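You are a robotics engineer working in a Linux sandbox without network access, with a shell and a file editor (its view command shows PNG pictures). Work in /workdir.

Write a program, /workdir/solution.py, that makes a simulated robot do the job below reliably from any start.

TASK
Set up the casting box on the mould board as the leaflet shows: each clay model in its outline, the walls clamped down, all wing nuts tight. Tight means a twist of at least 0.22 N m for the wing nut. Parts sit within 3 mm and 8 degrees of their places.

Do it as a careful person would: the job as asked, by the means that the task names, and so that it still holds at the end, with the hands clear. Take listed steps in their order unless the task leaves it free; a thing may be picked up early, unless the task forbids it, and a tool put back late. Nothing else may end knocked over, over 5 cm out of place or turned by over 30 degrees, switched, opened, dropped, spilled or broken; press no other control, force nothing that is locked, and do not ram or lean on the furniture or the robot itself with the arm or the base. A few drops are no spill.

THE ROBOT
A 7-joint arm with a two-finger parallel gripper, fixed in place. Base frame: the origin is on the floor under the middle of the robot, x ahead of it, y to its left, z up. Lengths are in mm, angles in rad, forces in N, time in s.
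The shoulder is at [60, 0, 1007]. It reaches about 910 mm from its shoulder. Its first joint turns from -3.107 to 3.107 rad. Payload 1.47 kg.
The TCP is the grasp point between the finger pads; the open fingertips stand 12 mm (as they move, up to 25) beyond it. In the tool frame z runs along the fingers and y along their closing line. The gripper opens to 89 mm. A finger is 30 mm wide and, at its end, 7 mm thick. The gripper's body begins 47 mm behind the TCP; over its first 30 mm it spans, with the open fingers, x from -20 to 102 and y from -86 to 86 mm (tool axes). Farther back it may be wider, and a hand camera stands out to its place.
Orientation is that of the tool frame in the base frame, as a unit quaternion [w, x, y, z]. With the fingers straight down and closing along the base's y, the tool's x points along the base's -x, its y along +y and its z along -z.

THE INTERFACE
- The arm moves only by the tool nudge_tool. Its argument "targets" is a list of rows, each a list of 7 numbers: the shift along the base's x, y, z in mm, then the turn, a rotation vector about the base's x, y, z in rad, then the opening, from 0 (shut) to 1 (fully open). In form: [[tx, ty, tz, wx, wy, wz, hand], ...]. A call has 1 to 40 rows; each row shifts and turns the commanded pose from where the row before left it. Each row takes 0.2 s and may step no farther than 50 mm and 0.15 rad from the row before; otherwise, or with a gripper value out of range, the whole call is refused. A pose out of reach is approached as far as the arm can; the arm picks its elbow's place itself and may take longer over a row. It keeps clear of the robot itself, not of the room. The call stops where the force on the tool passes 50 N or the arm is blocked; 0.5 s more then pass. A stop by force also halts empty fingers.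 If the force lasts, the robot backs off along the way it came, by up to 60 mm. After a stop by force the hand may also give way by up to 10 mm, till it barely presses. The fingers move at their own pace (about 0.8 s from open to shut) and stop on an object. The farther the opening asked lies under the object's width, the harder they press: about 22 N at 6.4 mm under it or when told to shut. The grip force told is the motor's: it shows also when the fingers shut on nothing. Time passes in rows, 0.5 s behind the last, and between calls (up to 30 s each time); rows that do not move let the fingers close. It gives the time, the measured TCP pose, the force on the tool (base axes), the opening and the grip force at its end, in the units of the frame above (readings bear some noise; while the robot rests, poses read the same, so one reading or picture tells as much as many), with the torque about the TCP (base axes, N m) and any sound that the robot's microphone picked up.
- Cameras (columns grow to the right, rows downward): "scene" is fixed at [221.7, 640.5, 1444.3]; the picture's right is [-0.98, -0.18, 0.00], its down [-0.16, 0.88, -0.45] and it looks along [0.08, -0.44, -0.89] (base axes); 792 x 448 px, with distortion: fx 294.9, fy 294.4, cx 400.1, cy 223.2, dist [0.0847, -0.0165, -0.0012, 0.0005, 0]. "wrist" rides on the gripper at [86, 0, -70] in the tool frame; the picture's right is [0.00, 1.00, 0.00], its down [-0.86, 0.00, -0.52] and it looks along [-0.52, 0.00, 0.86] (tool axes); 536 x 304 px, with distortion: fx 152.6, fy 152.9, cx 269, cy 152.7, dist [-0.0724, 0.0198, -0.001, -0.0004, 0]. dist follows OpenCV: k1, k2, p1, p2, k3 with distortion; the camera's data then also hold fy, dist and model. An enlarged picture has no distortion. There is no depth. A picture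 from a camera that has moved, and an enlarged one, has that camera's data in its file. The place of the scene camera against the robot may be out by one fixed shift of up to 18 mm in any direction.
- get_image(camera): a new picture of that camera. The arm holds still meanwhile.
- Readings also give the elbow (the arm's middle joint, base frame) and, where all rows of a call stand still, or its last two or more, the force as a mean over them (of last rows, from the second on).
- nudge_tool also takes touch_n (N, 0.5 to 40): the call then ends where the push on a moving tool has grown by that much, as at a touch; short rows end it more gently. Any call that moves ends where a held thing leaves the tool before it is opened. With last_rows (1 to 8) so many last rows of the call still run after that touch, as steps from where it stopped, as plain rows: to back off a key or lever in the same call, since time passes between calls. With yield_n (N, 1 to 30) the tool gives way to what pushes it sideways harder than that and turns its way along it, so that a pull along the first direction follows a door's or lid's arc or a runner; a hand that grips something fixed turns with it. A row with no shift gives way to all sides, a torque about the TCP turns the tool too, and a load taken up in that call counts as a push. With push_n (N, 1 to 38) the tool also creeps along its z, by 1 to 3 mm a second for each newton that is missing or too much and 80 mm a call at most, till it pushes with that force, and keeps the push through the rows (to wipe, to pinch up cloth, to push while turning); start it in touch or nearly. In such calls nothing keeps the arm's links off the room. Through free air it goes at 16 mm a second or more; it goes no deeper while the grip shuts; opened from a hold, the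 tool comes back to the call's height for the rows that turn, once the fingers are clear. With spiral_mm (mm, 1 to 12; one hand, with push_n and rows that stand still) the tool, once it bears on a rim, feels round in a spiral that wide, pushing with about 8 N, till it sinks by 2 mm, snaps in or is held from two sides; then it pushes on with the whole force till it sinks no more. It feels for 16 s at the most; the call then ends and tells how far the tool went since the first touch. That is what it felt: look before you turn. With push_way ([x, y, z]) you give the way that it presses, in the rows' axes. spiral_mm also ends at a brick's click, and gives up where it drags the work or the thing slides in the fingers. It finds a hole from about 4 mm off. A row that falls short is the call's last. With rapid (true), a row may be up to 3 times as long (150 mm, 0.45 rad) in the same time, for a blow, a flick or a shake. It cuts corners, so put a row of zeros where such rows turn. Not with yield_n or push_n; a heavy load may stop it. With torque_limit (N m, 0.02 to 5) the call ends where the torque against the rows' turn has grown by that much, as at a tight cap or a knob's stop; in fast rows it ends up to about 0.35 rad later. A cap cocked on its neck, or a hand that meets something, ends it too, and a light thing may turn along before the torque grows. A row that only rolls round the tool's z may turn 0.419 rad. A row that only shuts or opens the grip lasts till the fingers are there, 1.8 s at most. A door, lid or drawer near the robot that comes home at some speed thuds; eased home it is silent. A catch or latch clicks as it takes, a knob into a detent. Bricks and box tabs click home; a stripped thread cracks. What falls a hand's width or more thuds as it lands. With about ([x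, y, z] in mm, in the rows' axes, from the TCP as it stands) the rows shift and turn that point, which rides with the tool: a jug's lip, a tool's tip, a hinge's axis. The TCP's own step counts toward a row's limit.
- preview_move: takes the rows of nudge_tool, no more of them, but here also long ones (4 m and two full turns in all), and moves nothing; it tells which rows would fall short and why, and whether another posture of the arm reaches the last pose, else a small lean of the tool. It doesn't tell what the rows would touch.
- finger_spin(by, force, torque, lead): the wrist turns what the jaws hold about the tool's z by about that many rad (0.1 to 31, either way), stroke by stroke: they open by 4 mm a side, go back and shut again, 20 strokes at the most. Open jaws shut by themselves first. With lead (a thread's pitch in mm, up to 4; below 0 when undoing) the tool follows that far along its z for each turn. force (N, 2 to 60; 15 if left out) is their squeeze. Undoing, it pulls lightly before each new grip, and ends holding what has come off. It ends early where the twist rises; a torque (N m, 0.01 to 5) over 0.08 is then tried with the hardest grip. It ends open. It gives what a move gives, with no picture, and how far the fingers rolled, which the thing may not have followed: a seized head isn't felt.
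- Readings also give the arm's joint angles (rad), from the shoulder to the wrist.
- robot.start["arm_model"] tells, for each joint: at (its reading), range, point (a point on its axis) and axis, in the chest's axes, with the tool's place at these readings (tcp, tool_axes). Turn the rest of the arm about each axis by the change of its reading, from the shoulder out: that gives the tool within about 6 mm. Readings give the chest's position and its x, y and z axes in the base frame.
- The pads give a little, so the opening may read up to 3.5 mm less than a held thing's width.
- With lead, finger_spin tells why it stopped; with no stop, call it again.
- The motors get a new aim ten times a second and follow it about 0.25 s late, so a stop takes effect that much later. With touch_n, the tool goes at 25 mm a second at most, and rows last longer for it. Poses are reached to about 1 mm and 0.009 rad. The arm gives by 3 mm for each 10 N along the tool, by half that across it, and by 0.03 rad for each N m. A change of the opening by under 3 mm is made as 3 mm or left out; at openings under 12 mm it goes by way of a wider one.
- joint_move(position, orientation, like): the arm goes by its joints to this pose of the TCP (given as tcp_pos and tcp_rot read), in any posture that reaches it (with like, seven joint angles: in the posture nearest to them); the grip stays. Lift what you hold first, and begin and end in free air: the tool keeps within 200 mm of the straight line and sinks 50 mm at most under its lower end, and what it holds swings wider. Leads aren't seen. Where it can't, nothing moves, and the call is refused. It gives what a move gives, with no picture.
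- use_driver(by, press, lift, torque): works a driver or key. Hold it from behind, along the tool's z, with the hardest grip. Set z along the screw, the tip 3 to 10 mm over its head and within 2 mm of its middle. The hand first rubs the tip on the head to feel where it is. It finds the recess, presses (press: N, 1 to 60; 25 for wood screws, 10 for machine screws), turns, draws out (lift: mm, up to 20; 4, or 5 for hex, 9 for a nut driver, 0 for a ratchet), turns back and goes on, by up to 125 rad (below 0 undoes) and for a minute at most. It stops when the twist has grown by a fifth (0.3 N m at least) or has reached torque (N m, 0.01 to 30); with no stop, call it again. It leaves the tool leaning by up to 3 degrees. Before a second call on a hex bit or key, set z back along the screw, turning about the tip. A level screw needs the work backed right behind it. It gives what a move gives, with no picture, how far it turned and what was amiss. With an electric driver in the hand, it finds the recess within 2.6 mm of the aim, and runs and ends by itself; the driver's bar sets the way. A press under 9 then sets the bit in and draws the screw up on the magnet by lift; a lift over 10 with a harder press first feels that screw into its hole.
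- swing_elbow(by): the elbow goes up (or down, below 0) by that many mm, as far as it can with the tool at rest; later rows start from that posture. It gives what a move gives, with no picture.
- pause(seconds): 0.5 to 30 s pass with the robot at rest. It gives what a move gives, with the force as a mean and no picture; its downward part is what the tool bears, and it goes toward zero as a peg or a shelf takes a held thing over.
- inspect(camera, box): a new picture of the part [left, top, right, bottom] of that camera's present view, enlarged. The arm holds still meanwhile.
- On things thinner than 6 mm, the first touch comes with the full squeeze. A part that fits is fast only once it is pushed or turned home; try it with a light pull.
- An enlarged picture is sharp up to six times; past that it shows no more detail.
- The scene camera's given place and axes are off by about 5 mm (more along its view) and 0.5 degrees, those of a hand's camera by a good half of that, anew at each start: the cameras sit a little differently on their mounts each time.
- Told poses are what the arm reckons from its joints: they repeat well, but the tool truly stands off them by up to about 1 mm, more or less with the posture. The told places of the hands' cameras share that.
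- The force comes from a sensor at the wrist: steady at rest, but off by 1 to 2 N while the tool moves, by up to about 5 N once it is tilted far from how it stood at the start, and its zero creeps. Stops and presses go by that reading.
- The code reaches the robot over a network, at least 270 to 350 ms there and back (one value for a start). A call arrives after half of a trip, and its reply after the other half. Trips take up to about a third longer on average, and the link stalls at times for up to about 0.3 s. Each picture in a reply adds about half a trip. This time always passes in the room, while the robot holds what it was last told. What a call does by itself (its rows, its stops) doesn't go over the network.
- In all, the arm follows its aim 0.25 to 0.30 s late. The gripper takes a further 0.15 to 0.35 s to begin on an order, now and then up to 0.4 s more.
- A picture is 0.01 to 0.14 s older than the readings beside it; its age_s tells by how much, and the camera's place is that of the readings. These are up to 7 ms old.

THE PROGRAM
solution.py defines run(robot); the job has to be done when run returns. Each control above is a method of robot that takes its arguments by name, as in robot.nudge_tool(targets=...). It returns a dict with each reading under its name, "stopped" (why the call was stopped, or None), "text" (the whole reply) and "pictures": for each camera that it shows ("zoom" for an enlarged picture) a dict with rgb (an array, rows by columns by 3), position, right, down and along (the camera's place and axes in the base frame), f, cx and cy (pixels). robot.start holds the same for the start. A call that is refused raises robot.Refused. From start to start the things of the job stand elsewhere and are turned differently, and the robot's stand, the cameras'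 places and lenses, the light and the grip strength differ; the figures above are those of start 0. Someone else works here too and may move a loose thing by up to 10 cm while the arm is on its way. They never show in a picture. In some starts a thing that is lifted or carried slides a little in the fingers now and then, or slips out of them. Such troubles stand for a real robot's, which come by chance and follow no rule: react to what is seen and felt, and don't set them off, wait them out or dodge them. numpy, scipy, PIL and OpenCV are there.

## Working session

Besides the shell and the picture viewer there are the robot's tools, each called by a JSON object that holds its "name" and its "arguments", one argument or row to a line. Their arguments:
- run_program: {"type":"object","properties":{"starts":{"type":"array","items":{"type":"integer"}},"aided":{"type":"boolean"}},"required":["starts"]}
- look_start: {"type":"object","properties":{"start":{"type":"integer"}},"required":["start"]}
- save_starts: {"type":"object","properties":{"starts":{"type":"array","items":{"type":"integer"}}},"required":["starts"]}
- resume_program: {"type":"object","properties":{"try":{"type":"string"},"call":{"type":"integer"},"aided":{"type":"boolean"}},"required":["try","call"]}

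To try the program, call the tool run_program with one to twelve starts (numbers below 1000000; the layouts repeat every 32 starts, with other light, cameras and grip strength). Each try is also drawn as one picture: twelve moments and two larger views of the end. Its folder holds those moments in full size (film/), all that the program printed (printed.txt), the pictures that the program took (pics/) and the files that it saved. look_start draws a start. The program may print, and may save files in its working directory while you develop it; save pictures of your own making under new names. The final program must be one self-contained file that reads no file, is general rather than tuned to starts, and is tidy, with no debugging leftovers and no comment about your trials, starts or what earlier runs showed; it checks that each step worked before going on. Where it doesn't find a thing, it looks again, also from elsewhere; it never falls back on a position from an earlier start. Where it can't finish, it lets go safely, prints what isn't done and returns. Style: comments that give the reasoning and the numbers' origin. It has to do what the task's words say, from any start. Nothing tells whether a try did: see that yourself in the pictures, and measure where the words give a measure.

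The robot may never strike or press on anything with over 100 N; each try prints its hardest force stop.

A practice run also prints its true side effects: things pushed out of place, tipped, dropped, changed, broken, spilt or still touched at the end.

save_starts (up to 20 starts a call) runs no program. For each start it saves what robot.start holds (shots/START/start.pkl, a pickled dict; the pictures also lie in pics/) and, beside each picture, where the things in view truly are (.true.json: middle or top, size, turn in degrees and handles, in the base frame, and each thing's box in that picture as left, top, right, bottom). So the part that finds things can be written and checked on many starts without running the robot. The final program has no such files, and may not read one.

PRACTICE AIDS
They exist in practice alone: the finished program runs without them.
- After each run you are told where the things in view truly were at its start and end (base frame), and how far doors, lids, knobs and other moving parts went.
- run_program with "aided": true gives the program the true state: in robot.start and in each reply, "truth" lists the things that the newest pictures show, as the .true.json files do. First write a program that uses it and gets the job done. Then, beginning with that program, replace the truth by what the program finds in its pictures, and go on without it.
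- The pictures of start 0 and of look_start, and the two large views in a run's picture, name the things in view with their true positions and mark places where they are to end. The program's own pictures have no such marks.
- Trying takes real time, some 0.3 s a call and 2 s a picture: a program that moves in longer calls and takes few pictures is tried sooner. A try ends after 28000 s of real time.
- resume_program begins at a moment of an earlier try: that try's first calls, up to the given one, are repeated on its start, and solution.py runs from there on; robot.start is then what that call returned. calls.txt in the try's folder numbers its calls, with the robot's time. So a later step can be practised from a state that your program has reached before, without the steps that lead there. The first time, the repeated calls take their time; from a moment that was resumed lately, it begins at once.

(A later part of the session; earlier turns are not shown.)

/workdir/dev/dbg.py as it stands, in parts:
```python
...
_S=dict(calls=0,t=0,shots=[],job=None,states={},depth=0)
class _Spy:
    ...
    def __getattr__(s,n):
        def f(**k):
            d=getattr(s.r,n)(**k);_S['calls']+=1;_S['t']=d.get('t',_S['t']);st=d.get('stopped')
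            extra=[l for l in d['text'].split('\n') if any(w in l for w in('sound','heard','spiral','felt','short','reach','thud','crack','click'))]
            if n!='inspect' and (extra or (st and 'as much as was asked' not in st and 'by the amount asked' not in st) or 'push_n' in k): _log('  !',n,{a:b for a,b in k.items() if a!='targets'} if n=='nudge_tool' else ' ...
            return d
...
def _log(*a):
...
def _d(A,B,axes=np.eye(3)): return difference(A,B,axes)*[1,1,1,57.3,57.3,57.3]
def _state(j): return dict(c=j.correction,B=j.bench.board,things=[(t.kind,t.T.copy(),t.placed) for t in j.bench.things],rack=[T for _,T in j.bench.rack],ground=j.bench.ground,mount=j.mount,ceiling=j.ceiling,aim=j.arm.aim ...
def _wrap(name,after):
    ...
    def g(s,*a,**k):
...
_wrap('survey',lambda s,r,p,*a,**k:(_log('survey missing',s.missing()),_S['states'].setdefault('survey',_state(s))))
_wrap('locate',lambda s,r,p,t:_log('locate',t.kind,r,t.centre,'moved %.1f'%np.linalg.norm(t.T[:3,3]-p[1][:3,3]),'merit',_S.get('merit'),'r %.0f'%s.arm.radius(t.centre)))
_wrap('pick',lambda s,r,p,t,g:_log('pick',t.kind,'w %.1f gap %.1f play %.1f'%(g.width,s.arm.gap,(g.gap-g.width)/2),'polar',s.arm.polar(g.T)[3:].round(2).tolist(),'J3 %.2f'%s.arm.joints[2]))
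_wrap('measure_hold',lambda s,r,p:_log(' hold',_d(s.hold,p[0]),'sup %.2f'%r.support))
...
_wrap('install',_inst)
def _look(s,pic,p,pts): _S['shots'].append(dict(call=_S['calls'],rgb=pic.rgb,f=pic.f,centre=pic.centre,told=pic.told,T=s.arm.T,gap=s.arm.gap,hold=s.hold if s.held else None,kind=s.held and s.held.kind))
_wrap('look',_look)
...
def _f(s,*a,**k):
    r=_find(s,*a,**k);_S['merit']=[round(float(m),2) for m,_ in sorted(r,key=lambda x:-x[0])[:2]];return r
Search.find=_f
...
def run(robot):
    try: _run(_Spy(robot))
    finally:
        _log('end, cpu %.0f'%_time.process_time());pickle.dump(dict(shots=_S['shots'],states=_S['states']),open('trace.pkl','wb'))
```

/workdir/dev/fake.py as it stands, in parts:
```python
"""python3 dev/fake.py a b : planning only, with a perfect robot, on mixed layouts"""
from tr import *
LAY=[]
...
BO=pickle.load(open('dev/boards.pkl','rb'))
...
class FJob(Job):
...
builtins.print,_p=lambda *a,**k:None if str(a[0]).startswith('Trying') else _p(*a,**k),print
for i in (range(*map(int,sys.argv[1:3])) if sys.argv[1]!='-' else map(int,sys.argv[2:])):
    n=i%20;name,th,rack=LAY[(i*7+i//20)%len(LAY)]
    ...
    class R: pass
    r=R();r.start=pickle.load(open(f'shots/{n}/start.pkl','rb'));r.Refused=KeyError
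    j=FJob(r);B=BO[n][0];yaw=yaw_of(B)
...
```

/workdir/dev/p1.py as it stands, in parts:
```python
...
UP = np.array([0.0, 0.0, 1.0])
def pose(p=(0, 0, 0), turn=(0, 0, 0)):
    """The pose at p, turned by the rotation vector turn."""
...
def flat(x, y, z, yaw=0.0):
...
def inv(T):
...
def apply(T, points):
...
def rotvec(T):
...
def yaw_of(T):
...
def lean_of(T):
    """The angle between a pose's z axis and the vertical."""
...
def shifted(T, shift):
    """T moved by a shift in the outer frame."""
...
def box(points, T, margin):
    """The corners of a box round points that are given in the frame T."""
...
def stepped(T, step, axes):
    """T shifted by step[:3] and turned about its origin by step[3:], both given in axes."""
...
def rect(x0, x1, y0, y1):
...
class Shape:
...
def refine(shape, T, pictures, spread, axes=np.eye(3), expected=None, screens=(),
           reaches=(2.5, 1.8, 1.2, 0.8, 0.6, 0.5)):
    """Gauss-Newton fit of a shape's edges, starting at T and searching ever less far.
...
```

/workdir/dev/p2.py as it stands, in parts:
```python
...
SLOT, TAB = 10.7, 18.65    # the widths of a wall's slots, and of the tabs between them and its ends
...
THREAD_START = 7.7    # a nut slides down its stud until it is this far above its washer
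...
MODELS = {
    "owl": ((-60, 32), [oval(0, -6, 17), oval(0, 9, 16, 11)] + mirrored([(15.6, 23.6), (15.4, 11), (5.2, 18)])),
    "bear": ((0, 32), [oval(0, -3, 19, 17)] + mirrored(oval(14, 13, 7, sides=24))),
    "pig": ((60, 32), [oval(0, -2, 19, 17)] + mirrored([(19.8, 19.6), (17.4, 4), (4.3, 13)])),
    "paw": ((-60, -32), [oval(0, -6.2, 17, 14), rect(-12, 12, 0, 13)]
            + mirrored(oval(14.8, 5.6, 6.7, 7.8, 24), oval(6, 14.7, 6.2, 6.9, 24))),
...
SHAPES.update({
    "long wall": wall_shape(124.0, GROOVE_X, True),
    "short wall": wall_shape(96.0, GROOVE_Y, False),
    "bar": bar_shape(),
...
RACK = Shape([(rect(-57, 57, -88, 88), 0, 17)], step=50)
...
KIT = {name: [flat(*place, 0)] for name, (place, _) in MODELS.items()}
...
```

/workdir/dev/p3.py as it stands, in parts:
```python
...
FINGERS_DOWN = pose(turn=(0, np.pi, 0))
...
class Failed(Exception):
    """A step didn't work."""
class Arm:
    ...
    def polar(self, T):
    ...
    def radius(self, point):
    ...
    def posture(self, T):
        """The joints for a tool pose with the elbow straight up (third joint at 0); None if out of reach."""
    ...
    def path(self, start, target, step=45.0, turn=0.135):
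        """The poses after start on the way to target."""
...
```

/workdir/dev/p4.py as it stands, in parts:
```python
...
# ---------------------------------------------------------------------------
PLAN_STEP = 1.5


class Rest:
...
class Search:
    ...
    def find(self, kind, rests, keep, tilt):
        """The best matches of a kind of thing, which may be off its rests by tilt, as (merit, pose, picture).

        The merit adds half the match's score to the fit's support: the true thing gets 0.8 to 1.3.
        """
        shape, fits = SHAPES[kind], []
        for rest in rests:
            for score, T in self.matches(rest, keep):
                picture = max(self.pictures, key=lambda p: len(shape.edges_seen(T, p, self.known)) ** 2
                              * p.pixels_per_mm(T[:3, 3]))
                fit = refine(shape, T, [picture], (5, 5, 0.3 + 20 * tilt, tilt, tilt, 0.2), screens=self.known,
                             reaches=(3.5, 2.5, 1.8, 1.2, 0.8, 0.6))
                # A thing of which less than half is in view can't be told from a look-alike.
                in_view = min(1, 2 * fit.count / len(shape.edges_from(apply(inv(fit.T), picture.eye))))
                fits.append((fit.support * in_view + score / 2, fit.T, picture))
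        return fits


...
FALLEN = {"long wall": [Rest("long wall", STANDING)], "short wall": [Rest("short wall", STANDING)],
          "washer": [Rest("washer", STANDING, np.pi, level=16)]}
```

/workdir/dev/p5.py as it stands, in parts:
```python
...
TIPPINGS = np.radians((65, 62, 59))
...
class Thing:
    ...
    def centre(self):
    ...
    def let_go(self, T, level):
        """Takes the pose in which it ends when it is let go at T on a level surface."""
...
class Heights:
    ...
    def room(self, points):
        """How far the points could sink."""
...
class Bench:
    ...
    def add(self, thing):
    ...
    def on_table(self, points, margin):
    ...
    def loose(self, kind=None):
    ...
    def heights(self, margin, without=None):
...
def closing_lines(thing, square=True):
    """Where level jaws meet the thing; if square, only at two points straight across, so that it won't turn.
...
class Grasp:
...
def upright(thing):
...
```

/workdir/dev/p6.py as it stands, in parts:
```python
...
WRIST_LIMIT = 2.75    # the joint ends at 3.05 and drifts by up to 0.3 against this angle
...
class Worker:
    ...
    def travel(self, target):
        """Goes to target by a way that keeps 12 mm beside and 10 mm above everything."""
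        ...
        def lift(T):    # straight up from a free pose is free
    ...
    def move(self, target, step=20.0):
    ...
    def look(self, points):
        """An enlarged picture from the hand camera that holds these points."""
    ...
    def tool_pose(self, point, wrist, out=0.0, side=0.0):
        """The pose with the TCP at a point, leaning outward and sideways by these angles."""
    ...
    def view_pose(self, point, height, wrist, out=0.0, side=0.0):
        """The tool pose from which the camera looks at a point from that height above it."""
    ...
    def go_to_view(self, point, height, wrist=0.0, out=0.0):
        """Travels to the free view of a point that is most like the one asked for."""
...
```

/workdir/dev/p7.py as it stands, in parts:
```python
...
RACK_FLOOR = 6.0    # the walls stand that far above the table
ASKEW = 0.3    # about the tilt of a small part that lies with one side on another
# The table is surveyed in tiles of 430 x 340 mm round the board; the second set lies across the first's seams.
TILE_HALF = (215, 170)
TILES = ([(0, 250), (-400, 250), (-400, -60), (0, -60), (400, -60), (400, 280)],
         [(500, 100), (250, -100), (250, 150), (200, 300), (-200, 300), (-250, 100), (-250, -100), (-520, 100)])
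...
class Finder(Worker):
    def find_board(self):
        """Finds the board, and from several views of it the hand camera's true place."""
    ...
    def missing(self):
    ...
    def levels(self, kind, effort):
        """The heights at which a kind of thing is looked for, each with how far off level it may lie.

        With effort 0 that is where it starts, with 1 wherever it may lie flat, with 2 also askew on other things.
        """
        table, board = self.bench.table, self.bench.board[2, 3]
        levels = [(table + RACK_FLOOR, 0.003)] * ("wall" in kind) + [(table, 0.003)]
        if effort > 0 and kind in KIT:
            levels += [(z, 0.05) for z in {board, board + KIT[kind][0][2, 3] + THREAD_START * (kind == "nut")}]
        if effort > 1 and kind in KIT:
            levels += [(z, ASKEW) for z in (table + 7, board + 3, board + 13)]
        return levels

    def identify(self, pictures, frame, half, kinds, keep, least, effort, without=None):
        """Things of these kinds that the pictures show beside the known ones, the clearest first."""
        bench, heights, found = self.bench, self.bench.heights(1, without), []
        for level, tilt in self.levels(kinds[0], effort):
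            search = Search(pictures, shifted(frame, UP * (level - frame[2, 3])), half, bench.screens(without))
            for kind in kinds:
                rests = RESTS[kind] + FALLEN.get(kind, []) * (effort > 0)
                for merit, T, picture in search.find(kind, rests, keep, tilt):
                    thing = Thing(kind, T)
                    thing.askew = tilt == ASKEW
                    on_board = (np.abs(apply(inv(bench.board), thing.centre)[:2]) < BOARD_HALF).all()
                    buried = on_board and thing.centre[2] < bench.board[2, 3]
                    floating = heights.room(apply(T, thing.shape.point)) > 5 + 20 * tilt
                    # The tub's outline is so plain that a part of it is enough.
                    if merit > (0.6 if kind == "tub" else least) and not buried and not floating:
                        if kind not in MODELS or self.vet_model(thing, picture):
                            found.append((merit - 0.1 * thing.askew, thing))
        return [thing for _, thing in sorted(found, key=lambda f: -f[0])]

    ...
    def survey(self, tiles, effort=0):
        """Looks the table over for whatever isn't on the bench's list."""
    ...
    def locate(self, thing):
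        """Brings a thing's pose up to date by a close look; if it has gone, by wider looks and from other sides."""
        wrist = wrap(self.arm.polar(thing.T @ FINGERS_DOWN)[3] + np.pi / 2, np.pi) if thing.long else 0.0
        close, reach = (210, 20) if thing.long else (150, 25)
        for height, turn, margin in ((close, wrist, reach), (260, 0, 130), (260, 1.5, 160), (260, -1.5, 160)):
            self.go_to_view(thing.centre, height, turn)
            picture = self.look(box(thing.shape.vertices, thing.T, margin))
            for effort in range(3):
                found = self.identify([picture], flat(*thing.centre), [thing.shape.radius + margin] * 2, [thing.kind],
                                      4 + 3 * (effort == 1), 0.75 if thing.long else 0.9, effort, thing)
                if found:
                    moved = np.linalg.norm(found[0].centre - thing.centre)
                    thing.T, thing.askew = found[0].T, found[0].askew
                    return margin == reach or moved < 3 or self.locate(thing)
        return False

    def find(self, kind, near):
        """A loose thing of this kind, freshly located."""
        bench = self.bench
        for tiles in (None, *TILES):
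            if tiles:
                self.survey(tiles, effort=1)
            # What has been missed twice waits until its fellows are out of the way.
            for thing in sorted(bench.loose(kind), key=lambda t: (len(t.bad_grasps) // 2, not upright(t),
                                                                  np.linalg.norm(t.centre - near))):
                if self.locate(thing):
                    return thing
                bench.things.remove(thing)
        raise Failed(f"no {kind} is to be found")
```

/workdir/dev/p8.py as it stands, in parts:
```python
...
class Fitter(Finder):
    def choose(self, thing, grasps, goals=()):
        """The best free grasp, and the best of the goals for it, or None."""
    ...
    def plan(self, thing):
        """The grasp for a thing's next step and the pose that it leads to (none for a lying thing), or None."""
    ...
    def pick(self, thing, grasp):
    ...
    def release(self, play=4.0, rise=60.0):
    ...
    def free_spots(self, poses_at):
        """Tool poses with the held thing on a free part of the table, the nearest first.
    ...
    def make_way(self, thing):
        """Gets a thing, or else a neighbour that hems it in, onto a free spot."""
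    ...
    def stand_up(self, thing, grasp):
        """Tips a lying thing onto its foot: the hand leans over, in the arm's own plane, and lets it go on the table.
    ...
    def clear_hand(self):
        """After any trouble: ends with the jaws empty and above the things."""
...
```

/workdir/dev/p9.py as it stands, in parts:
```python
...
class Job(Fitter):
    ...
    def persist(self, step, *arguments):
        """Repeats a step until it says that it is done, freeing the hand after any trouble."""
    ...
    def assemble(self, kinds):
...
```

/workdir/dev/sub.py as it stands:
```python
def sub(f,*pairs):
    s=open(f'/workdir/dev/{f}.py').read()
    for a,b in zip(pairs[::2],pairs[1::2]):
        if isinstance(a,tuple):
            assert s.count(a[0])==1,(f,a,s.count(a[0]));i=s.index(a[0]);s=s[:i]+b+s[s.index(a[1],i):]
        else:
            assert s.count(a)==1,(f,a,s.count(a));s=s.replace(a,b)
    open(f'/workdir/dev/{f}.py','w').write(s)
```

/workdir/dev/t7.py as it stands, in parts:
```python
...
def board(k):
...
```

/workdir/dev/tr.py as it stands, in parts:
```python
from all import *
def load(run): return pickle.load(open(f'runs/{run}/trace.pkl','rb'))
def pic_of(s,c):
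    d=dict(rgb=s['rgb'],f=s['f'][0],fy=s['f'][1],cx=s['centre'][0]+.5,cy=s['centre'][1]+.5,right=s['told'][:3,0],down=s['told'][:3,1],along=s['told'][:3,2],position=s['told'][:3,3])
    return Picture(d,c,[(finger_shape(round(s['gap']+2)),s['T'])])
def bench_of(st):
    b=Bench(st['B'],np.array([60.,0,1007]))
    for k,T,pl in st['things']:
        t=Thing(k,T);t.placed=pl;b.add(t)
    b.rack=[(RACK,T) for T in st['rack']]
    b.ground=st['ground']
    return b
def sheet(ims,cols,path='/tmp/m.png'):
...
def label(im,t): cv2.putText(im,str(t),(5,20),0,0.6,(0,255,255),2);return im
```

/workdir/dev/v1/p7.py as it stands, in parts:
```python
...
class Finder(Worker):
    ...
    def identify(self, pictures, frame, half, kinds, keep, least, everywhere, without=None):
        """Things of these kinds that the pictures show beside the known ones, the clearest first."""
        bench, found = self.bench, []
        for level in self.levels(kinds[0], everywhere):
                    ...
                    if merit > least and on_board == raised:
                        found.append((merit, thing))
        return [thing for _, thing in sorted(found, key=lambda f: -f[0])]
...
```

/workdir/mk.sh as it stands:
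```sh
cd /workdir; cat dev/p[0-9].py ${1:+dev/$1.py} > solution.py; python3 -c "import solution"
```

```bash
cd /workdir && cat > /tmp/e.py <<'E'
import sys; sys.path.insert(0,'dev')
from sub import sub
sub('p7',
'''        table, board = self.bench.table, self.bench.board[2, 3]
        levels = [(table + RACK_FLOOR, 0.003)] * ("wall" in kind) + [(table, 0.003)]
        if effort > 0 and kind in KIT:
            levels += [(z, 0.05) for z in {board, board + KIT[kind][0][2, 3] + THREAD_START * (kind == "nut")}]
        if effort > 1 and kind in KIT:
            levels += [(z, ASKEW) for z in (table + 7, board + 3, board + 13)]
''','''        table, board = self.bench.table, self.bench.board[2, 3]
        if effort == 2:
            return [(z, ASKEW) for z in (table + 7, board + 3, board + 13)]
        levels = [(table + RACK_FLOOR, 0.003)] * ("wall" in kind) + [(table, 0.003)]
        if effort == 1 and kind in KIT:
            levels += [(z, 0.05) for z in {board, board + KIT[kind][0][2, 3] + THREAD_START * (kind == "nut")}]
''',
'''                    buried = on_board and thing.centre[2] < bench.board[2, 3]
                    floating = heights.room(apply(T, thing.shape.point)) > 5 + 20 * tilt
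''','''                    buried = on_board and (thing.centre[2] if thing.askew else level + 8) < bench.board[2, 3]
                    floating = heights.room(apply(T, thing.shape.point)) > RACK_FLOOR + 2
''',
'''found.append((merit - 0.1 * thing.askew, thing))''','''found.append((merit, thing))''',
('''        for height, turn, margin in ((close''','''    def find(self, kind, near)'''),
'''        pictures, frame = [], flat(*thing.centre)
        for height, turn, margin in ((close, wrist, reach), (260, 0, 130), (260, 1.5, 160), (260, -1.5, 160)):
            self.go_to_view(thing.centre, height, turn)
            pictures.append(self.look(box(thing.shape.vertices, thing.T, margin)))
            half = [thing.shape.radius + margin] * 2
            for effort, keep in ((0, 4), (1, 7)):
                found = self.identify(pictures[-1:], frame, half, [thing.kind], keep, 0.75 if thing.long else 0.9,
                                      effort, thing)
                if found:
                    moved = np.linalg.norm(found[0].centre - thing.centre)
                    thing.T, thing.askew = found[0].T, False
                    return margin == reach or moved < 3 or self.locate(thing)
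        # A thing that lies askew has more ways to fit a picture, so it has to fit them all.
        found = self.identify(pictures, frame, half, [thing.kind], 5, 0.8, 2, thing)
        if found:
            thing.T, thing.askew = found[0].T, True
        return bool(found)

''')
sub('p4','''                fit = refine(shape, T, [picture], (5, 5, 0.3 + 20 * tilt, tilt, tilt, 0.2), screens=self.known,
                             reaches=(3.5, 2.5, 1.8, 1.2, 0.8, 0.6))
''','''                fit = refine(shape, T, self.pictures if tilt == ASKEW else [picture],
                             (5, 5, 0.3 + 20 * tilt, tilt, tilt, 0.2), screens=self.known,
                             reaches=(3.5, 2.5, 1.8, 1.2, 0.8, 0.6))
''','''PLAN_STEP = 1.5
''','''PLAN_STEP = 1.5
ASKEW = 0.3    # about the tilt of a small part that lies with one side on another
''')
sub('p7','''ASKEW = 0.3    # about the tilt of a small part that lies with one side on another
''','')
sub('dbg',"_S['shots'].append(dict(call=_S['calls'],rgb=pic.rgb,","_S['shots'].append(dict(call=_S['calls'],jpg=cv2.imencode('.jpg',pic.rgb,[cv2.IMWRITE_JPEG_QUALITY,95,cv2.IMWRITE_JPEG_SAMPLING_FACTOR,cv2.IMWRITE_JPEG_SAMPLING_FACTOR_444])[1],truth=_S.get('truth'),",
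"st=d.get('stopped')\n","st=d.get('stopped');_S['truth']=d.get('truth')\n",
"_S['merit']=[round(float(m),2) for m,_ in sorted(r,key=lambda x:-x[0])[:2]]","_S['merit']=sorted(_S.get('merit',[])+[round(float(x[0]),2) for x in r])[::-1][:2]",
"_log('locate',t.kind,r,t.centre,'moved %.1f'%np.linalg.norm(t.T[:3,3]-p[1][:3,3]),'merit',_S.get('merit')","_log('locate',t.kind,r,t.centre,'moved %.1f'%np.linalg.norm(t.T[:3,3]-p[1][:3,3]),'lean %.0f'%np.degrees(lean_of(t.T))+' ASKEW'*t.askew,'merit',_S.pop('merit',None)",
"_wrap('pick',","""_loc=Job.locate
def _locate(s,t):
    _S.setdefault('locates',[]).append((_S['calls'],s.bench.things.index(t),{k:v for k,v in _state(s).items() if k not in('pictures','ground')}));return _loc(s,t)
Job.locate=_locate
_wrap('pick',""",
"dict(shots=_S['shots'],","dict(locates=_S.get('locates'),shots=_S['shots'],",
"ground=j.bench.ground,","ground=cv2.convexHull(j.bench.ground.astype(np.float32))[:,0],")
sub('tr',"def load(run): return pickle.load(open(f'runs/{run}/trace.pkl','rb'))","""def load(run):
    tr=pickle.load(open(f'runs/{run}/trace.pkl','rb'))
    for s in tr['shots']:
        if 'jpg' in s: s['rgb']=cv2.imdecode(s['jpg'],1)
    return tr""","b.ground=st['ground']","b.ground=st.get('ground',b.ground)")
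E
python3 /tmp/e.py && sh mk.sh dbg && python3 -c "
import cv2,numpy as np
im=cv2.imread('start0/pics/000_wrist.png');print(len(cv2.imencode('.jpg',im,[cv2.IMWRITE_JPEG_QUALITY,95,cv2.IMWRITE_JPEG_SAMPLING_FACTOR,cv2.IMWRITE_JPEG_SAMPLING_FACTOR_444])[1]))"
cat > dev/t_o.py <<'E'
from tr import *
tr=load('027_start34');k=max(k for k in tr['states'] if k!='survey' and k<262);st=tr['states'][k]
j=Job.__new__(Job);j.bench=bench_of(st);leaf=j.bench.loose('leaf')[0]
for s in tr['shots']:
    if 270<s['call']<302:
        p=pic_of(s,st['c']);t0=time.time()
        f=j.identify([p],flat(438,282,760),[50 if s['call']<300 else 160]*2,['leaf'],7,0.9,1,leaf)
        print(s['call'],[(t.centre,round(lean_of(t.T),2)) for t in f],time.time()-t0)
t0=time.time()
f=j.identify([pic_of(s,st['c']) for s in tr['shots'] if 275<s['call']<302],flat(438,282,760),[160]*2,['leaf'],5,0.6,2,leaf)
print([(t.centre,round(lean_of(t.T),2)) for t in f],time.time()-t0)
E
python3 dev/t_o.py
```

```text
112717
272 [(array([471.91, 282.7 , 765.9 ]), np.float64(0.03))] 0.1305375099182129
279 [] 0.12072491645812988
286 [] 0.11294007301330566
294 [(array([473.89, 281.29, 762.28]), np.float64(0.04))] 0.10692143440246582
301 [(array([478.03, 282.42, 763.03]), np.float64(0.13)), (array([475.97, 282.62, 764.59]), np.float64(0.12))] 0.2630198001861572
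[(array([473.59, 282.9 , 767.46]), np.float64(0.21)), (array([477.78, 282.97, 764.5 ]), np.float64(0.1)), (array([554.95, 212.4 , 756.69]), np.float64(0.13)), (array([294.87, 178.38, 749.94]), np.float64(0.25)), (array([554.07, 212.8 , 757.16]), np.float64(0.13)), (array([436.48, 368.88, 778.67]), np.float64(0.1)), (array([405.79, 326.28, 773.29]), np.float64(0.07)), (array([290.19, 156.55, 755.3 ]), np.float64(0.19)), (array([286.31, 177.61, 749.72]), np.float64(0.69))] 0.6180431842803955
```

```bash
cd /workdir && sed -i 's/JPEG_QUALITY,95/JPEG_QUALITY,92/' dev/dbg.py && cat > dev/fake2.py <<'E'
"""planning only: fallen parts"""
src=open('dev/fake.py').read();exec(src[:src.index('for i in (range')])
FJob.lift=lambda s,t,g:(setattr(s.arm,'want',g.width),Job.lift(s,t,g))
def _su(s,t,g): s.log.append('tip '+t.kind);Job.stand_up(s,t,g)
FJob.stand_up=_su
for i in range(*map(int,sys.argv[1:3])):
    n=i%20;name,th,rack=LAY[i%len(LAY)];rng=np.random.default_rng(i)
    class R: pass
    r=R();r.start=pickle.load(open(f'shots/{n}/start.pkl','rb'));r.Refused=KeyError
    j=FJob(r);B=BO[n][0];yaw=yaw_of(B)
    if np.cos(yaw+1.18)<0: yaw+=np.pi
    B=flat(*B[:2,3],758,yaw);j.bench=b=Bench(B,j.arm.shoulder);t0=time.time()
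    j.arm.T=j.arm.aim=j.view_pose(B[:3,3],215,0,-.15 if j.reaches(j.view_pose(B[:3,3],215,0,-.15)) else 0)
    for k,T in th: b.add(Thing(k,B@T))
    b.rack=[(RACK,B@T) for T in rack]
    try:
        m=b.loose(list(MODELS)[i%6])[0];m.T=m.T@pose((0,0,17),(0,np.pi,0))
        j.assemble(MODELS)
        for kind in ('long wall','short wall'):
            j.persist(j.install,kind,KIT[kind][0])
            w=b.loose(kind)[0];h=b.heights(3,w)
            for _ in range(3000):
                p=w.centre+(B[:3,3]-w.centre)*rng.random()+rng.normal(0,60,3)
                T=flat(*p[:2],740,rng.random()*6.3)@FALLEN[kind][0].T
                if h.room(apply(T,w.shape.point))>-1 and b.on_table([p],0): w.T=T;break
            else: j.log.append('noplace')
            j.log.append('r %.0f'%j.arm.radius(w.centre))
            j.persist(j.install,kind,KIT[kind][1])
        res='ok'
    except Failed as e: res='FAILED '+str(e)
    print(i,n,name,res,j.log[:12],'%.0fs'%(time.time()-t0),flush=True)
E
(timeout 500 python3 dev/fake2.py 0 6 > /tmp/a.txt 2>&1 &) ; timeout 500 python3 dev/fake2.py 6 12; sleep 5; cat /tmp/a.txt
```

```text
6 6 017_start0 FAILED there is no free spot for the long wall ['tip owl', 'r 705', 'aside long wall', 'tip long wall', 'aside long wall', 'tip long wall', 'aside long wall', 'tip long wall', 'aside long wall', 'tip long wall', 'aside long wall', 'tip long wall'] 25s
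7 7 021_start5 FAILED there is no free spot for the long wall ['aside owl', 'tip bear', 'r 395', 'tip long wall', 'aside long wall', 'aside long wall', 'aside long wall', 'aside long wall', 'aside long wall', 'aside long wall', 'aside long wall', 'aside long wall'] 13s
8 8 021_start6 ok ['tip pig', 'r 406', 'tip long wall', 'aside long wall', 'tip long wall', 'r 507', 'aside short wall', 'tip short wall'] 7s
9 9 017_start0 FAILED there is no free spot for the short wall ['tip paw', 'r 574', 'tip long wall', 'r 529', 'tip short wall', 'aside short wall', 'tip short wall', 'aside short wall', 'tip short wall', 'aside short wall', 'tip short wall', 'aside short wall'] 19s
10 10 021_start5 ok ['tip heart', 'noplace', 'r 435', 'r 373', 'tip short wall', 'aside short wall', 'aside short wall', 'tip short wall'] 8s
11 11 021_start6 ok ['tip leaf', 'r 527', 'tip long wall', 'r 555', 'tip short wall'] 4s
0 0 017_start0 FAILED there is no free spot for the long wall ['tip owl', 'aside leaf', 'r 621', 'aside long wall', 'aside long wall', 'aside long wall', 'aside long wall', 'aside long wall', 'aside long wall', 'aside long wall', 'aside long wall', 'aside long wall'] 17s
1 1 021_start5 ok ['tip bear', 'r 458', 'tip long wall', 'r 375', 'tip short wall'] 4s
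2 2 021_start6 ok ['aside owl', 'tip pig', 'r 463', 'tip long wall', 'r 413', 'tip short wall'] 5s
3 3 017_start0 FAILED a part can't be brought to where the hand can take it ['tip paw', 'r 588', 'aside long wall', 'aside long wall', 'aside long wall', 'aside long wall', 'aside long wall', 'aside long wall', 'aside long wall', 'aside long wall', 'aside long wall', 'aside long wall'] 20s
4 4 021_start5 FAILED there is no free spot for the long wall ['tip heart', 'r 276', 'tip long wall', 'aside long wall', 'aside long wall', 'aside long wall', 'aside long wall', 'aside long wall', 'aside long wall', 'aside long wall', 'aside long wall', 'aside long wall'] 30s
```

```bash
cd /workdir && cat > dev/t_lay.py <<'E'
src=open('dev/fake.py').read();exec(src[:src.index('for i in (range')])
ims=[]
for i in (0,3,4,6,7,9):
    n=i%20;name,th,rack=LAY[i%len(LAY)]
    B=BO[n][0];yaw=yaw_of(B)
    if np.cos(yaw+1.18)<0: yaw+=np.pi
    B=flat(*B[:2,3],758,yaw);b=Bench(B,np.array([60.,0,1007]))
    for k,T in th: b.add(Thing(k,B@T))
    b.rack=[(RACK,B@T) for T in rack];b.things=[t for t in b.things if t.kind not in MODELS]
    h=b.heights(1);im=cv2.cvtColor((255-((h.map-740)>1)*60-(h.map-740).clip(0,150)).astype(np.uint8),cv2.COLOR_GRAY2BGR)
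    for r in (380,510,660): cv2.circle(im,(1000,1000),r,(0,0,255),2)
    cv2.polylines(im,[cv2.convexHull((b.ground-h.corner).astype(np.int32))],True,(255,0,0),3)
    ims.append(label(cv2.resize(im[400:1900,800:][::-1],None,fx=.35,fy=.35,interpolation=cv2.INTER_AREA),i))
sheet(ims,3)
E
python3 dev/t_lay.py
```

```text
(no output)
```

View /tmp/m.png

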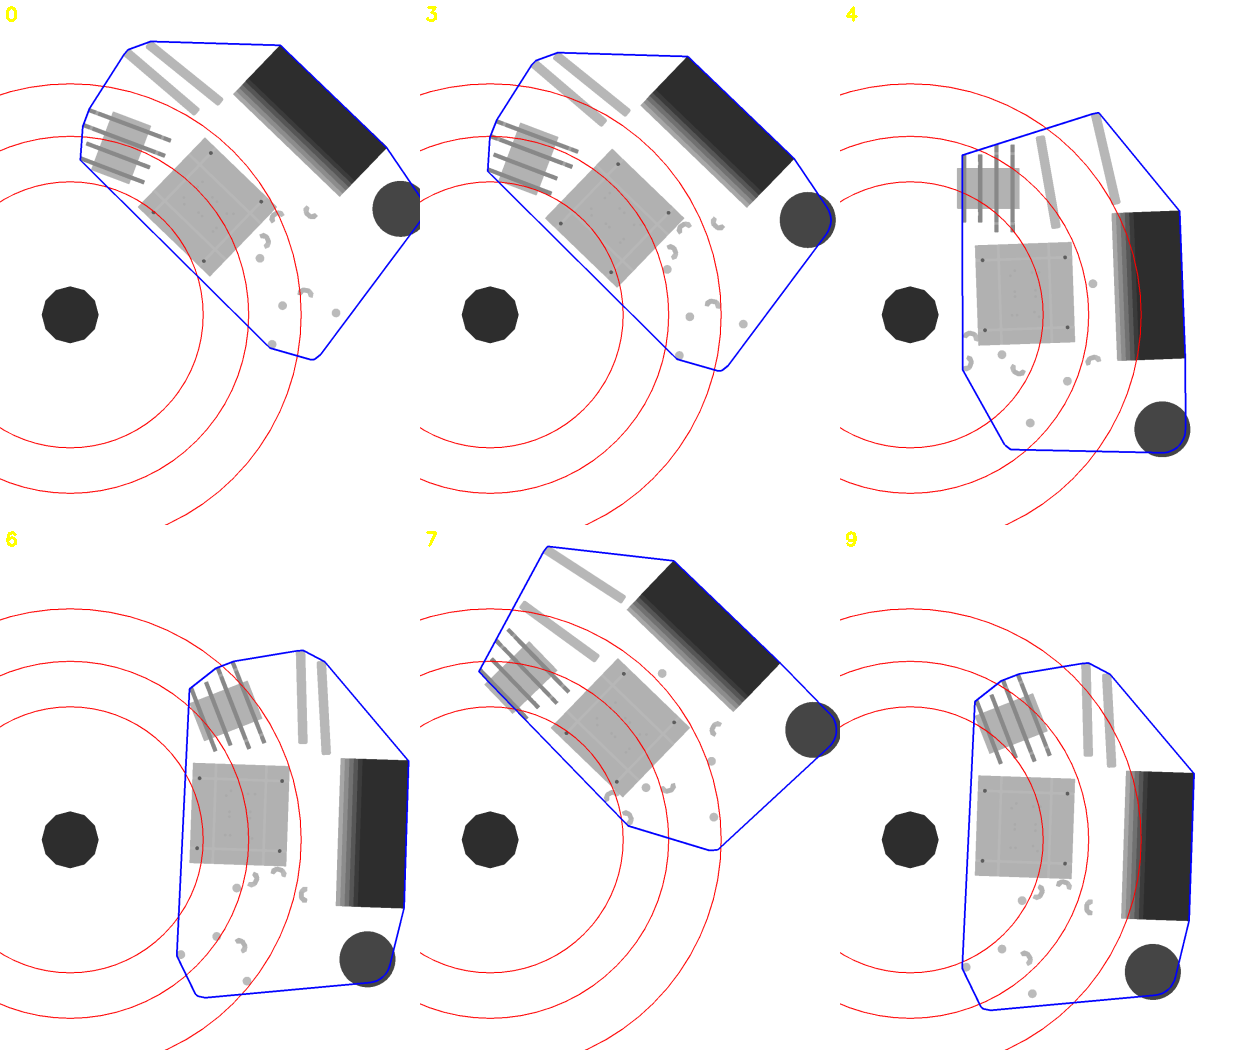

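```bash
cd /workdir && cat > /tmp/e.py <<'E'
import sys; sys.path.insert(0,'dev')
from sub import sub
sub('p8',
'''    def free_spots(self, poses_at):
        """Tool poses with the held thing on a free part of the table, the nearest first.
''','''    def free_spots(self, poses_at, margin):
        """Tool poses with the held thing on the table and a margin away from all else, the nearest first.
''',
'''        # The wide margin leaves room for the fingers on any side afterwards.
        wide, near = bench.heights(32, self.held), bench.heights(10, self.held)
''','''        wide, near = bench.heights(margin, self.held), bench.heights(10, self.held)
''',
'''        thing, spots = self.held, list(itertools.islice(self.free_spots(poses_at), 40))
        if not spots:
            raise Failed(f"there is no free spot for the {thing.kind}")
        for T in spots:
            thing.let_go(T @ self.hold, self.bench.table)
            planned = self.plan(thing)
            # The wrist keeps 0.5 rad in hand, as the thing won't lie just as planned.
            if planned and abs(self.arm.polar(planned[0].T)[3]) < WRIST_LIMIT - 0.5:
                return T
        return spots[0]
''','''        thing, spots = self.held, []
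        for margin in (32, 10):    # the wider one leaves room for the fingers on any side
            for T in itertools.islice(self.free_spots(poses_at, margin), 40):
                spots.append(T)
                thing.let_go(T @ self.hold, self.bench.table)
                planned = self.plan(thing)
                # The wrist keeps 0.5 rad in hand, as the thing won't lie just as planned.
                if planned and abs(self.arm.polar(planned[0].T)[3]) < WRIST_LIMIT - 0.5:
                    return T
        if not spots:
            raise Failed(f"there is no free spot for the {thing.kind}")
        return spots[0]
''',
'''TIPPINGS[1:2] if thing.long else TIPPINGS''','''[np.pi / 2 - WALL_HEAD_START] if thing.long else TIPPINGS''',
'''            poses = [self.tool_pose(spot, 0, angle) for angle in angles] if self.arm.radius(spot) > 510 else []
            return [T for T in poses if self.arm.posture(T) is not None]    # nearer in, the elbow would fold up
''','''            # Nearer in than this, the elbow would fold up.
            poses = [stepped(self.tool_pose(spot, 0, angle), np.r_[0, 0, 0, 0, 0, turn], np.eye(3))
                     for angle in angles if self.arm.radius(spot) > 270 + 270 * np.sin(max(angle, 0.9))
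                     for turn in ((0, 0.25, -0.25, 0.5, -0.5) if thing.long else (0,))]
            return [T for T in poses if self.arm.posture(T) is not None]
''')
sub('p5','''HEAD_START = TIPPINGS[1] - np.pi / 2    # the lean about tool y that makes a quarter turn of it
''','''# For a quarter turn the hand first leans the other way; at 44 degrees the camera would touch the table.
HEAD_START, WALL_HEAD_START = np.radians((28, 36))
''','''width, 2, (0, HEAD_START), play)''','''width, 2, (0, -HEAD_START), play)''',
'''28.0 if thing.kind == "long wall" else 6.5''','''27.0 if thing.kind == "long wall" else 6.2''',
'''TAB, 0, (0, HEAD_START), (SLOT - 7) / 2) for end in (1, -1)]''','''TAB, 0, (0, -WALL_HEAD_START), (SLOT - 7) / 2) for end in (1, -1)]''')
E
python3 /tmp/e.py; cat > /tmp/q.py <<'E'
import sys;sys.path.insert(0,'dev')
from tr import *
class R: pass
r=R();r.start=pickle.load(open(f'shots/0/start.pkl','rb'));j=Job(r)
for a in (33,45,54,59,62,65):
    print(a,[(rad,None if (q:=j.arm.posture(j.tool_pose(np.array([60+rad,0,770.]),0,np.radians(a)))) is None else q[[1,3,5]].round(2).tolist()) for rad in (420,460,500,520,660,740)])
for a in (28,36):
  for rad in (300,400,500,600,660):
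    print(a,rad,''.join('#' if j.reaches(T:=j.tool_pose(np.array([60+rad,0,770.]),w)@pose(turn=(0,-np.radians(a),0))) and j.reaches(shifted(T,UP*50)) else '.' for w in np.arange(-3.1,3.11,0.1)))
E
python3 /tmp/q.py
(timeout 500 python3 dev/fake2.py 0 6 > /tmp/a.txt 2>&1 &) ; timeout 500 python3 dev/fake2.py 6 12; sleep 15; cat /tmp/a.txt
```

```text
33 [(420, [0.28, 2.82, -0.53]), (460, [0.33, 2.69, -0.46]), (500, [0.39, 2.56, -0.39]), (520, [0.43, 2.49, -0.35]), (660, [0.7, 1.94, -0.07]), (740, [0.9, 1.54, 0.12])]
45 [(420, [0.48, 2.85, -0.98]), (460, [0.5, 2.74, -0.88]), (500, [0.53, 2.61, -0.78]), (520, [0.55, 2.54, -0.74]), (660, [0.76, 2.03, -0.43]), (740, [0.93, 1.66, -0.23])]
54 [(420, [0.68, 2.82, -1.31]), (460, [0.67, 2.72, -1.18]), (500, [0.67, 2.6, -1.07]), (520, [0.68, 2.54, -1.02]), (660, [0.84, 2.05, -0.68]), (740, [0.98, 1.69, -0.48])]
59 [(420, [0.79, 2.79, -1.47]), (460, [0.76, 2.69, -1.34]), (500, [0.76, 2.58, -1.23]), (520, [0.76, 2.52, -1.17]), (660, [0.89, 2.04, -0.82]), (740, [1.03, 1.69, -0.61])]
62 [(420, [0.86, 2.76, -1.56]), (460, [0.83, 2.67, -1.43]), (500, [0.81, 2.56, -1.31]), (520, [0.82, 2.5, -1.26]), (660, [0.93, 2.02, -0.89]), (740, [1.06, 1.68, -0.68])]
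65 [(420, None), (460, [0.88, 2.64, -1.52]), (500, [0.87, 2.53, -1.39]), (520, [0.87, 2.48, -1.34]), (660, [0.97, 2.01, -0.97]), (740, [1.1, 1.66, -0.75])]
28 300 .......#################################################.......
28 400 .......#################################################.......
28 500 .......#################################################.......
28 600 ......######################.......######################......
28 660 .....###############.......................###############.....
36 300 ......###################################################......
36 400 ......###################################################......
36 500 ......###################################################......
36 600 ......##################...............##################......
36 660 .....##############.........................##############.....
6 6 017_start0 ok ['tip owl', 'r 705', 'aside long wall', 'tip long wall', 'r 600', 'aside short wall', 'tip short wall'] 6s
7 7 021_start5 ok ['aside owl', 'tip bear', 'r 395', 'tip long wall', 'r 355', 'tip short wall'] 4s
8 8 021_start6 ok ['tip pig', 'r 406', 'aside long wall', 'tip long wall', 'r 507', 'aside short wall', 'tip short wall'] 5s
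9 9 017_start0 ok ['tip paw', 'r 574', 'tip long wall', 'r 529', 'tip short wall'] 4s
10 10 021_start5 ok ['tip heart', 'noplace', 'r 435', 'r 373', 'aside short wall', 'tip short wall'] 5s
11 11 021_start6 ok ['tip leaf', 'r 527', 'tip long wall', 'r 555', 'aside short wall', 'tip short wall'] 4s
0 0 017_start0 ok ['tip owl', 'aside leaf', 'r 621', 'aside long wall', 'tip long wall', 'r 556', 'tip short wall'] 9s
1 1 021_start5 ok ['tip bear', 'r 458', 'tip long wall', 'r 375', 'tip short wall'] 5s
2 2 021_start6 ok ['aside owl', 'tip pig', 'r 463', 'aside long wall', 'tip long wall', 'r 413', 'tip short wall'] 8s
3 3 017_start0 ok ['tip paw', 'r 588', 'aside long wall', 'tip long wall', 'r 489', 'aside short wall', 'tip short wall'] 12s
4 4 021_start5 ok ['tip heart', 'r 276', 'tip long wall', 'r 333', 'aside short wall', 'tip short wall'] 5s
```

```bash
cd /workdir && cat > /tmp/e.py <<'E'
import sys; sys.path.insert(0,'dev')
from sub import sub
sub('p8',('''            # Nearer in than this''','''        tipped = self.best_spot'''),
'''            poses = [self.tool_pose(spot, 0, angle) for angle in angles] if self.arm.radius(spot) > 510 else []
            return [T for T in poses if self.arm.posture(T) is not None]    # nearer in, the elbow would fold up

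''')
E
python3 /tmp/e.py
(timeout 570 python3 dev/fake2.py 0 20 > /tmp/a.txt 2>&1 &) ; timeout 570 python3 dev/fake2.py 20 40 | grep -v ' ok ' | cut -c1-200; sleep 15; grep -v ' ok ' /tmp/a.txt | cut -c1-200; wc -l /tmp/a.txt
```

```text
28 8 021_start5 FAILED there is no free spot for the short wall ['tip heart', 'r 442', 'tip long wall', 'r 380', 'tip short wall', 'aside short wall', 'tip short wall', 'aside short wall', 'tip short 
31 11 021_start5 FAILED the long wall can't be taken where it lies ['aside owl', 'tip bear', 'r 549', 'aside bar'] 9s
36 16 017_start0 FAILED there is no free spot for the long wall ['tip owl', 'aside leaf', 'r 556', 'tip long wall', 'aside long wall', 'tip long wall', 'aside long wall', 'tip long wall', 'aside long 
37 17 021_start5 FAILED the long wall can't be taken where it lies ['aside owl', 'tip bear', 'r 374', 'aside bar'] 9s
5 5 021_start6 FAILED there is no free spot for the short wall ['tip leaf', 'r 230', 'tip long wall', 'r 311', 'aside short wall', 'tip short wall', 'aside short wall', 'tip short wall', 'aside short 
13 13 021_start5 FAILED there is no free spot for the long wall ['tip bear', 'r 462', 'aside long wall', 'tip long wall', 'aside long wall', 'tip long wall', 'aside long wall', 'tip long wall', 'aside
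16 16 021_start5 FAILED the long wall can't be taken where it lies ['aside owl', 'tip heart', 'r 280', 'aside nut'] 9s
20 /tmp/a.txt
```

```bash
cd /workdir && cat > dev/labc.py <<'E'


# ---- practice only ----
def _persist(self,step,*arguments):
    trouble=None;fails=0
    for _ in range(8):
        try:
            if trouble:
                self.clear_hand();trouble=None
            if step(*arguments): return
        except Failed as failure:
            trouble=failure;fails+=('slipped' not in str(failure))+4*('to be found' in str(failure))
            if fails>3: break
    raise trouble or Failed('too many steps')
Job.persist=_persist
_NAME={'long wall':'long mould','short wall':'short mould'}
def _strays(j,kind):
    return [t for t in (_S.get('truth') or []) if _NAME.get(kind,kind) in t['name'] and not any(o.kind==kind and np.linalg.norm(o.centre-t['centre'])<9 for o in j.bench.things)]
def _find_once(self,kind,near):
    b=self.bench
    for thing in sorted(b.loose(kind),key=lambda t:(t is not _S.get('last'),len(t.bad_grasps)//2,not upright(t),np.linalg.norm(t.centre-near)))[:1]:
        _S['last']=thing
        if self.locate(thing):
            tr=[t for t in (_S.get('truth') or []) if _NAME.get(kind,kind) in t['name']]
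            if tr:
                t=min(tr,key=lambda t:np.linalg.norm(thing.centre-t['centre']))
                if t['tilt']>2 and kind!='nut' or thing.askew or np.linalg.norm(thing.centre-t['centre'])>5: _log('   truth',t['centre'],t['tilt'],t['foot_top_z'])
            return thing
    raise Failed(f'no {kind} is to be found')
Job.find=_find_once
def _lost(j,kind,e):
    _log('CHAOS LOST',kind,e);print('LOST',kind,e);t=_S['last']
    with contextlib.suppress(Failed):
        j.clear_hand()
    if t in j.bench.things and not t.placed: j.bench.things.remove(t)
    with contextlib.suppress(Failed):
        j.go_to_view(t.centre,300);j.look(box(t.shape.vertices,t.T,250));s=_strays(j,kind)
        if not s: j.arm.robot.get_image(camera='scene');s=_strays(j,kind)
        for x in sorted(s,key=lambda x:np.linalg.norm(t.centre-x['centre']))[:1]:
            c=np.array(x['centre']);_log('   stray',apply(inv(j.bench.board),c),x['tilt'],x['foot_top_z'],'away %.0f'%np.linalg.norm(c-t.centre))
            if c[2]>700:
                j.bench.clutter.append((Shape([(rect(-x['size'][0]/2,x['size'][0]/2,-20,20),0,x['foot_top_z'][1]-740)],step=50),flat(*c[:2],740,np.radians(x['yaw']))))
                j.go_to_view(c,210 if t.long else 150);j.look(box(t.shape.vertices,flat(*c,np.radians(x['yaw'])),40))
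def _try(j,kind,place):
    try: j.persist(j.install,kind,place);return True
    except Failed as e: _lost(j,kind,e);return False
def _begin(robot):
    j=Job(robot);_S['rng']=np.random.default_rng(int(abs(j.pictures['wrist']['rgb'].astype(int).sum()))%100000)
    j.find_board()
    for tiles in TILES:
        if j.missing(): j.survey(tiles)
    return j
E
cat > dev/lab_part.py <<'E'
def _run(robot):
    j=_begin(robot);rng=_S['rng'];c=j.bench.board[:3,3]
    chosen=list(rng.permutation(list(MODELS))[:3])
    for name in sorted(MODELS,key=lambda n:n in chosen):
        if name in chosen:
            try:
                t=j.find(name,c);T=t.T;t.T=t.T@pose((0,0,17),(0,np.pi,0))
                g=j.choose(t,[Grasp(t,l,w,-3,(0,-HEAD_START)) for l,w in closing_lines(t)])
                if g: _log('LAB overturn',name);j.stand_up(t,g[0])
                else: t.T=T
            except Failed: j.clear_hand()
        _try(j,name,KIT[name][0])
    for t in sorted(j.bench.loose('washer'),key=lambda t:j.arm.radius(t.centre))[:1]:
        try:
            j.locate(t);g=j.choose(t,[Grasp(t,l,w,-7,(0,-HEAD_START+.05)) for l,w in closing_lines(t)])
            if g:
                _log('LAB washer');j.stand_up(t,g[0])
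                for _ in range(3):
                    _S['last']=t;j.find('washer',c)
                    if upright(t): break
                    g=j.plan(t)
                    j.stand_up(t,g[0]) if g else j.make_way(t)
        except Failed as e: _lost(j,'washer',e)
    for kind in ('long wall','short wall'):
        _try(j,kind,KIT[kind][0])
        try:
            t=j.find(kind,c);j.pick(t,j.plan(t)[0]);a=j.arm
            def poses_at(spot):
                swing=a.polar(flat(*spot)@FINGERS_DOWN)[0]-a.polar(a.T)[0]
                return filter(j.reaches,(flat(*spot,swing+turn)@pose(turn=rotvec(a.T)) for turn in (0,.5,-.5,1,-1,1.5,-1.5)))
            T=next(itertools.chain(*(j.free_spots(poses_at,m) for m in (55,40,25))))
            j.travel(shifted(T,UP*25));T=T@pose((0,0,55))@pose(turn=(.25*rng.choice([-1,1]),0,0))@pose((0,0,-55))
            j.move(shifted(T,UP*3));_log('LAB topple',kind);j.release(35,60)
        except Failed: j.clear_hand()
        _try(j,kind,KIT[kind][1])
E
cat dev/dbg.py dev/labc.py dev/lab_part.py > dev/lab.py; sh mk.sh lab
```

```text
(no output)
```

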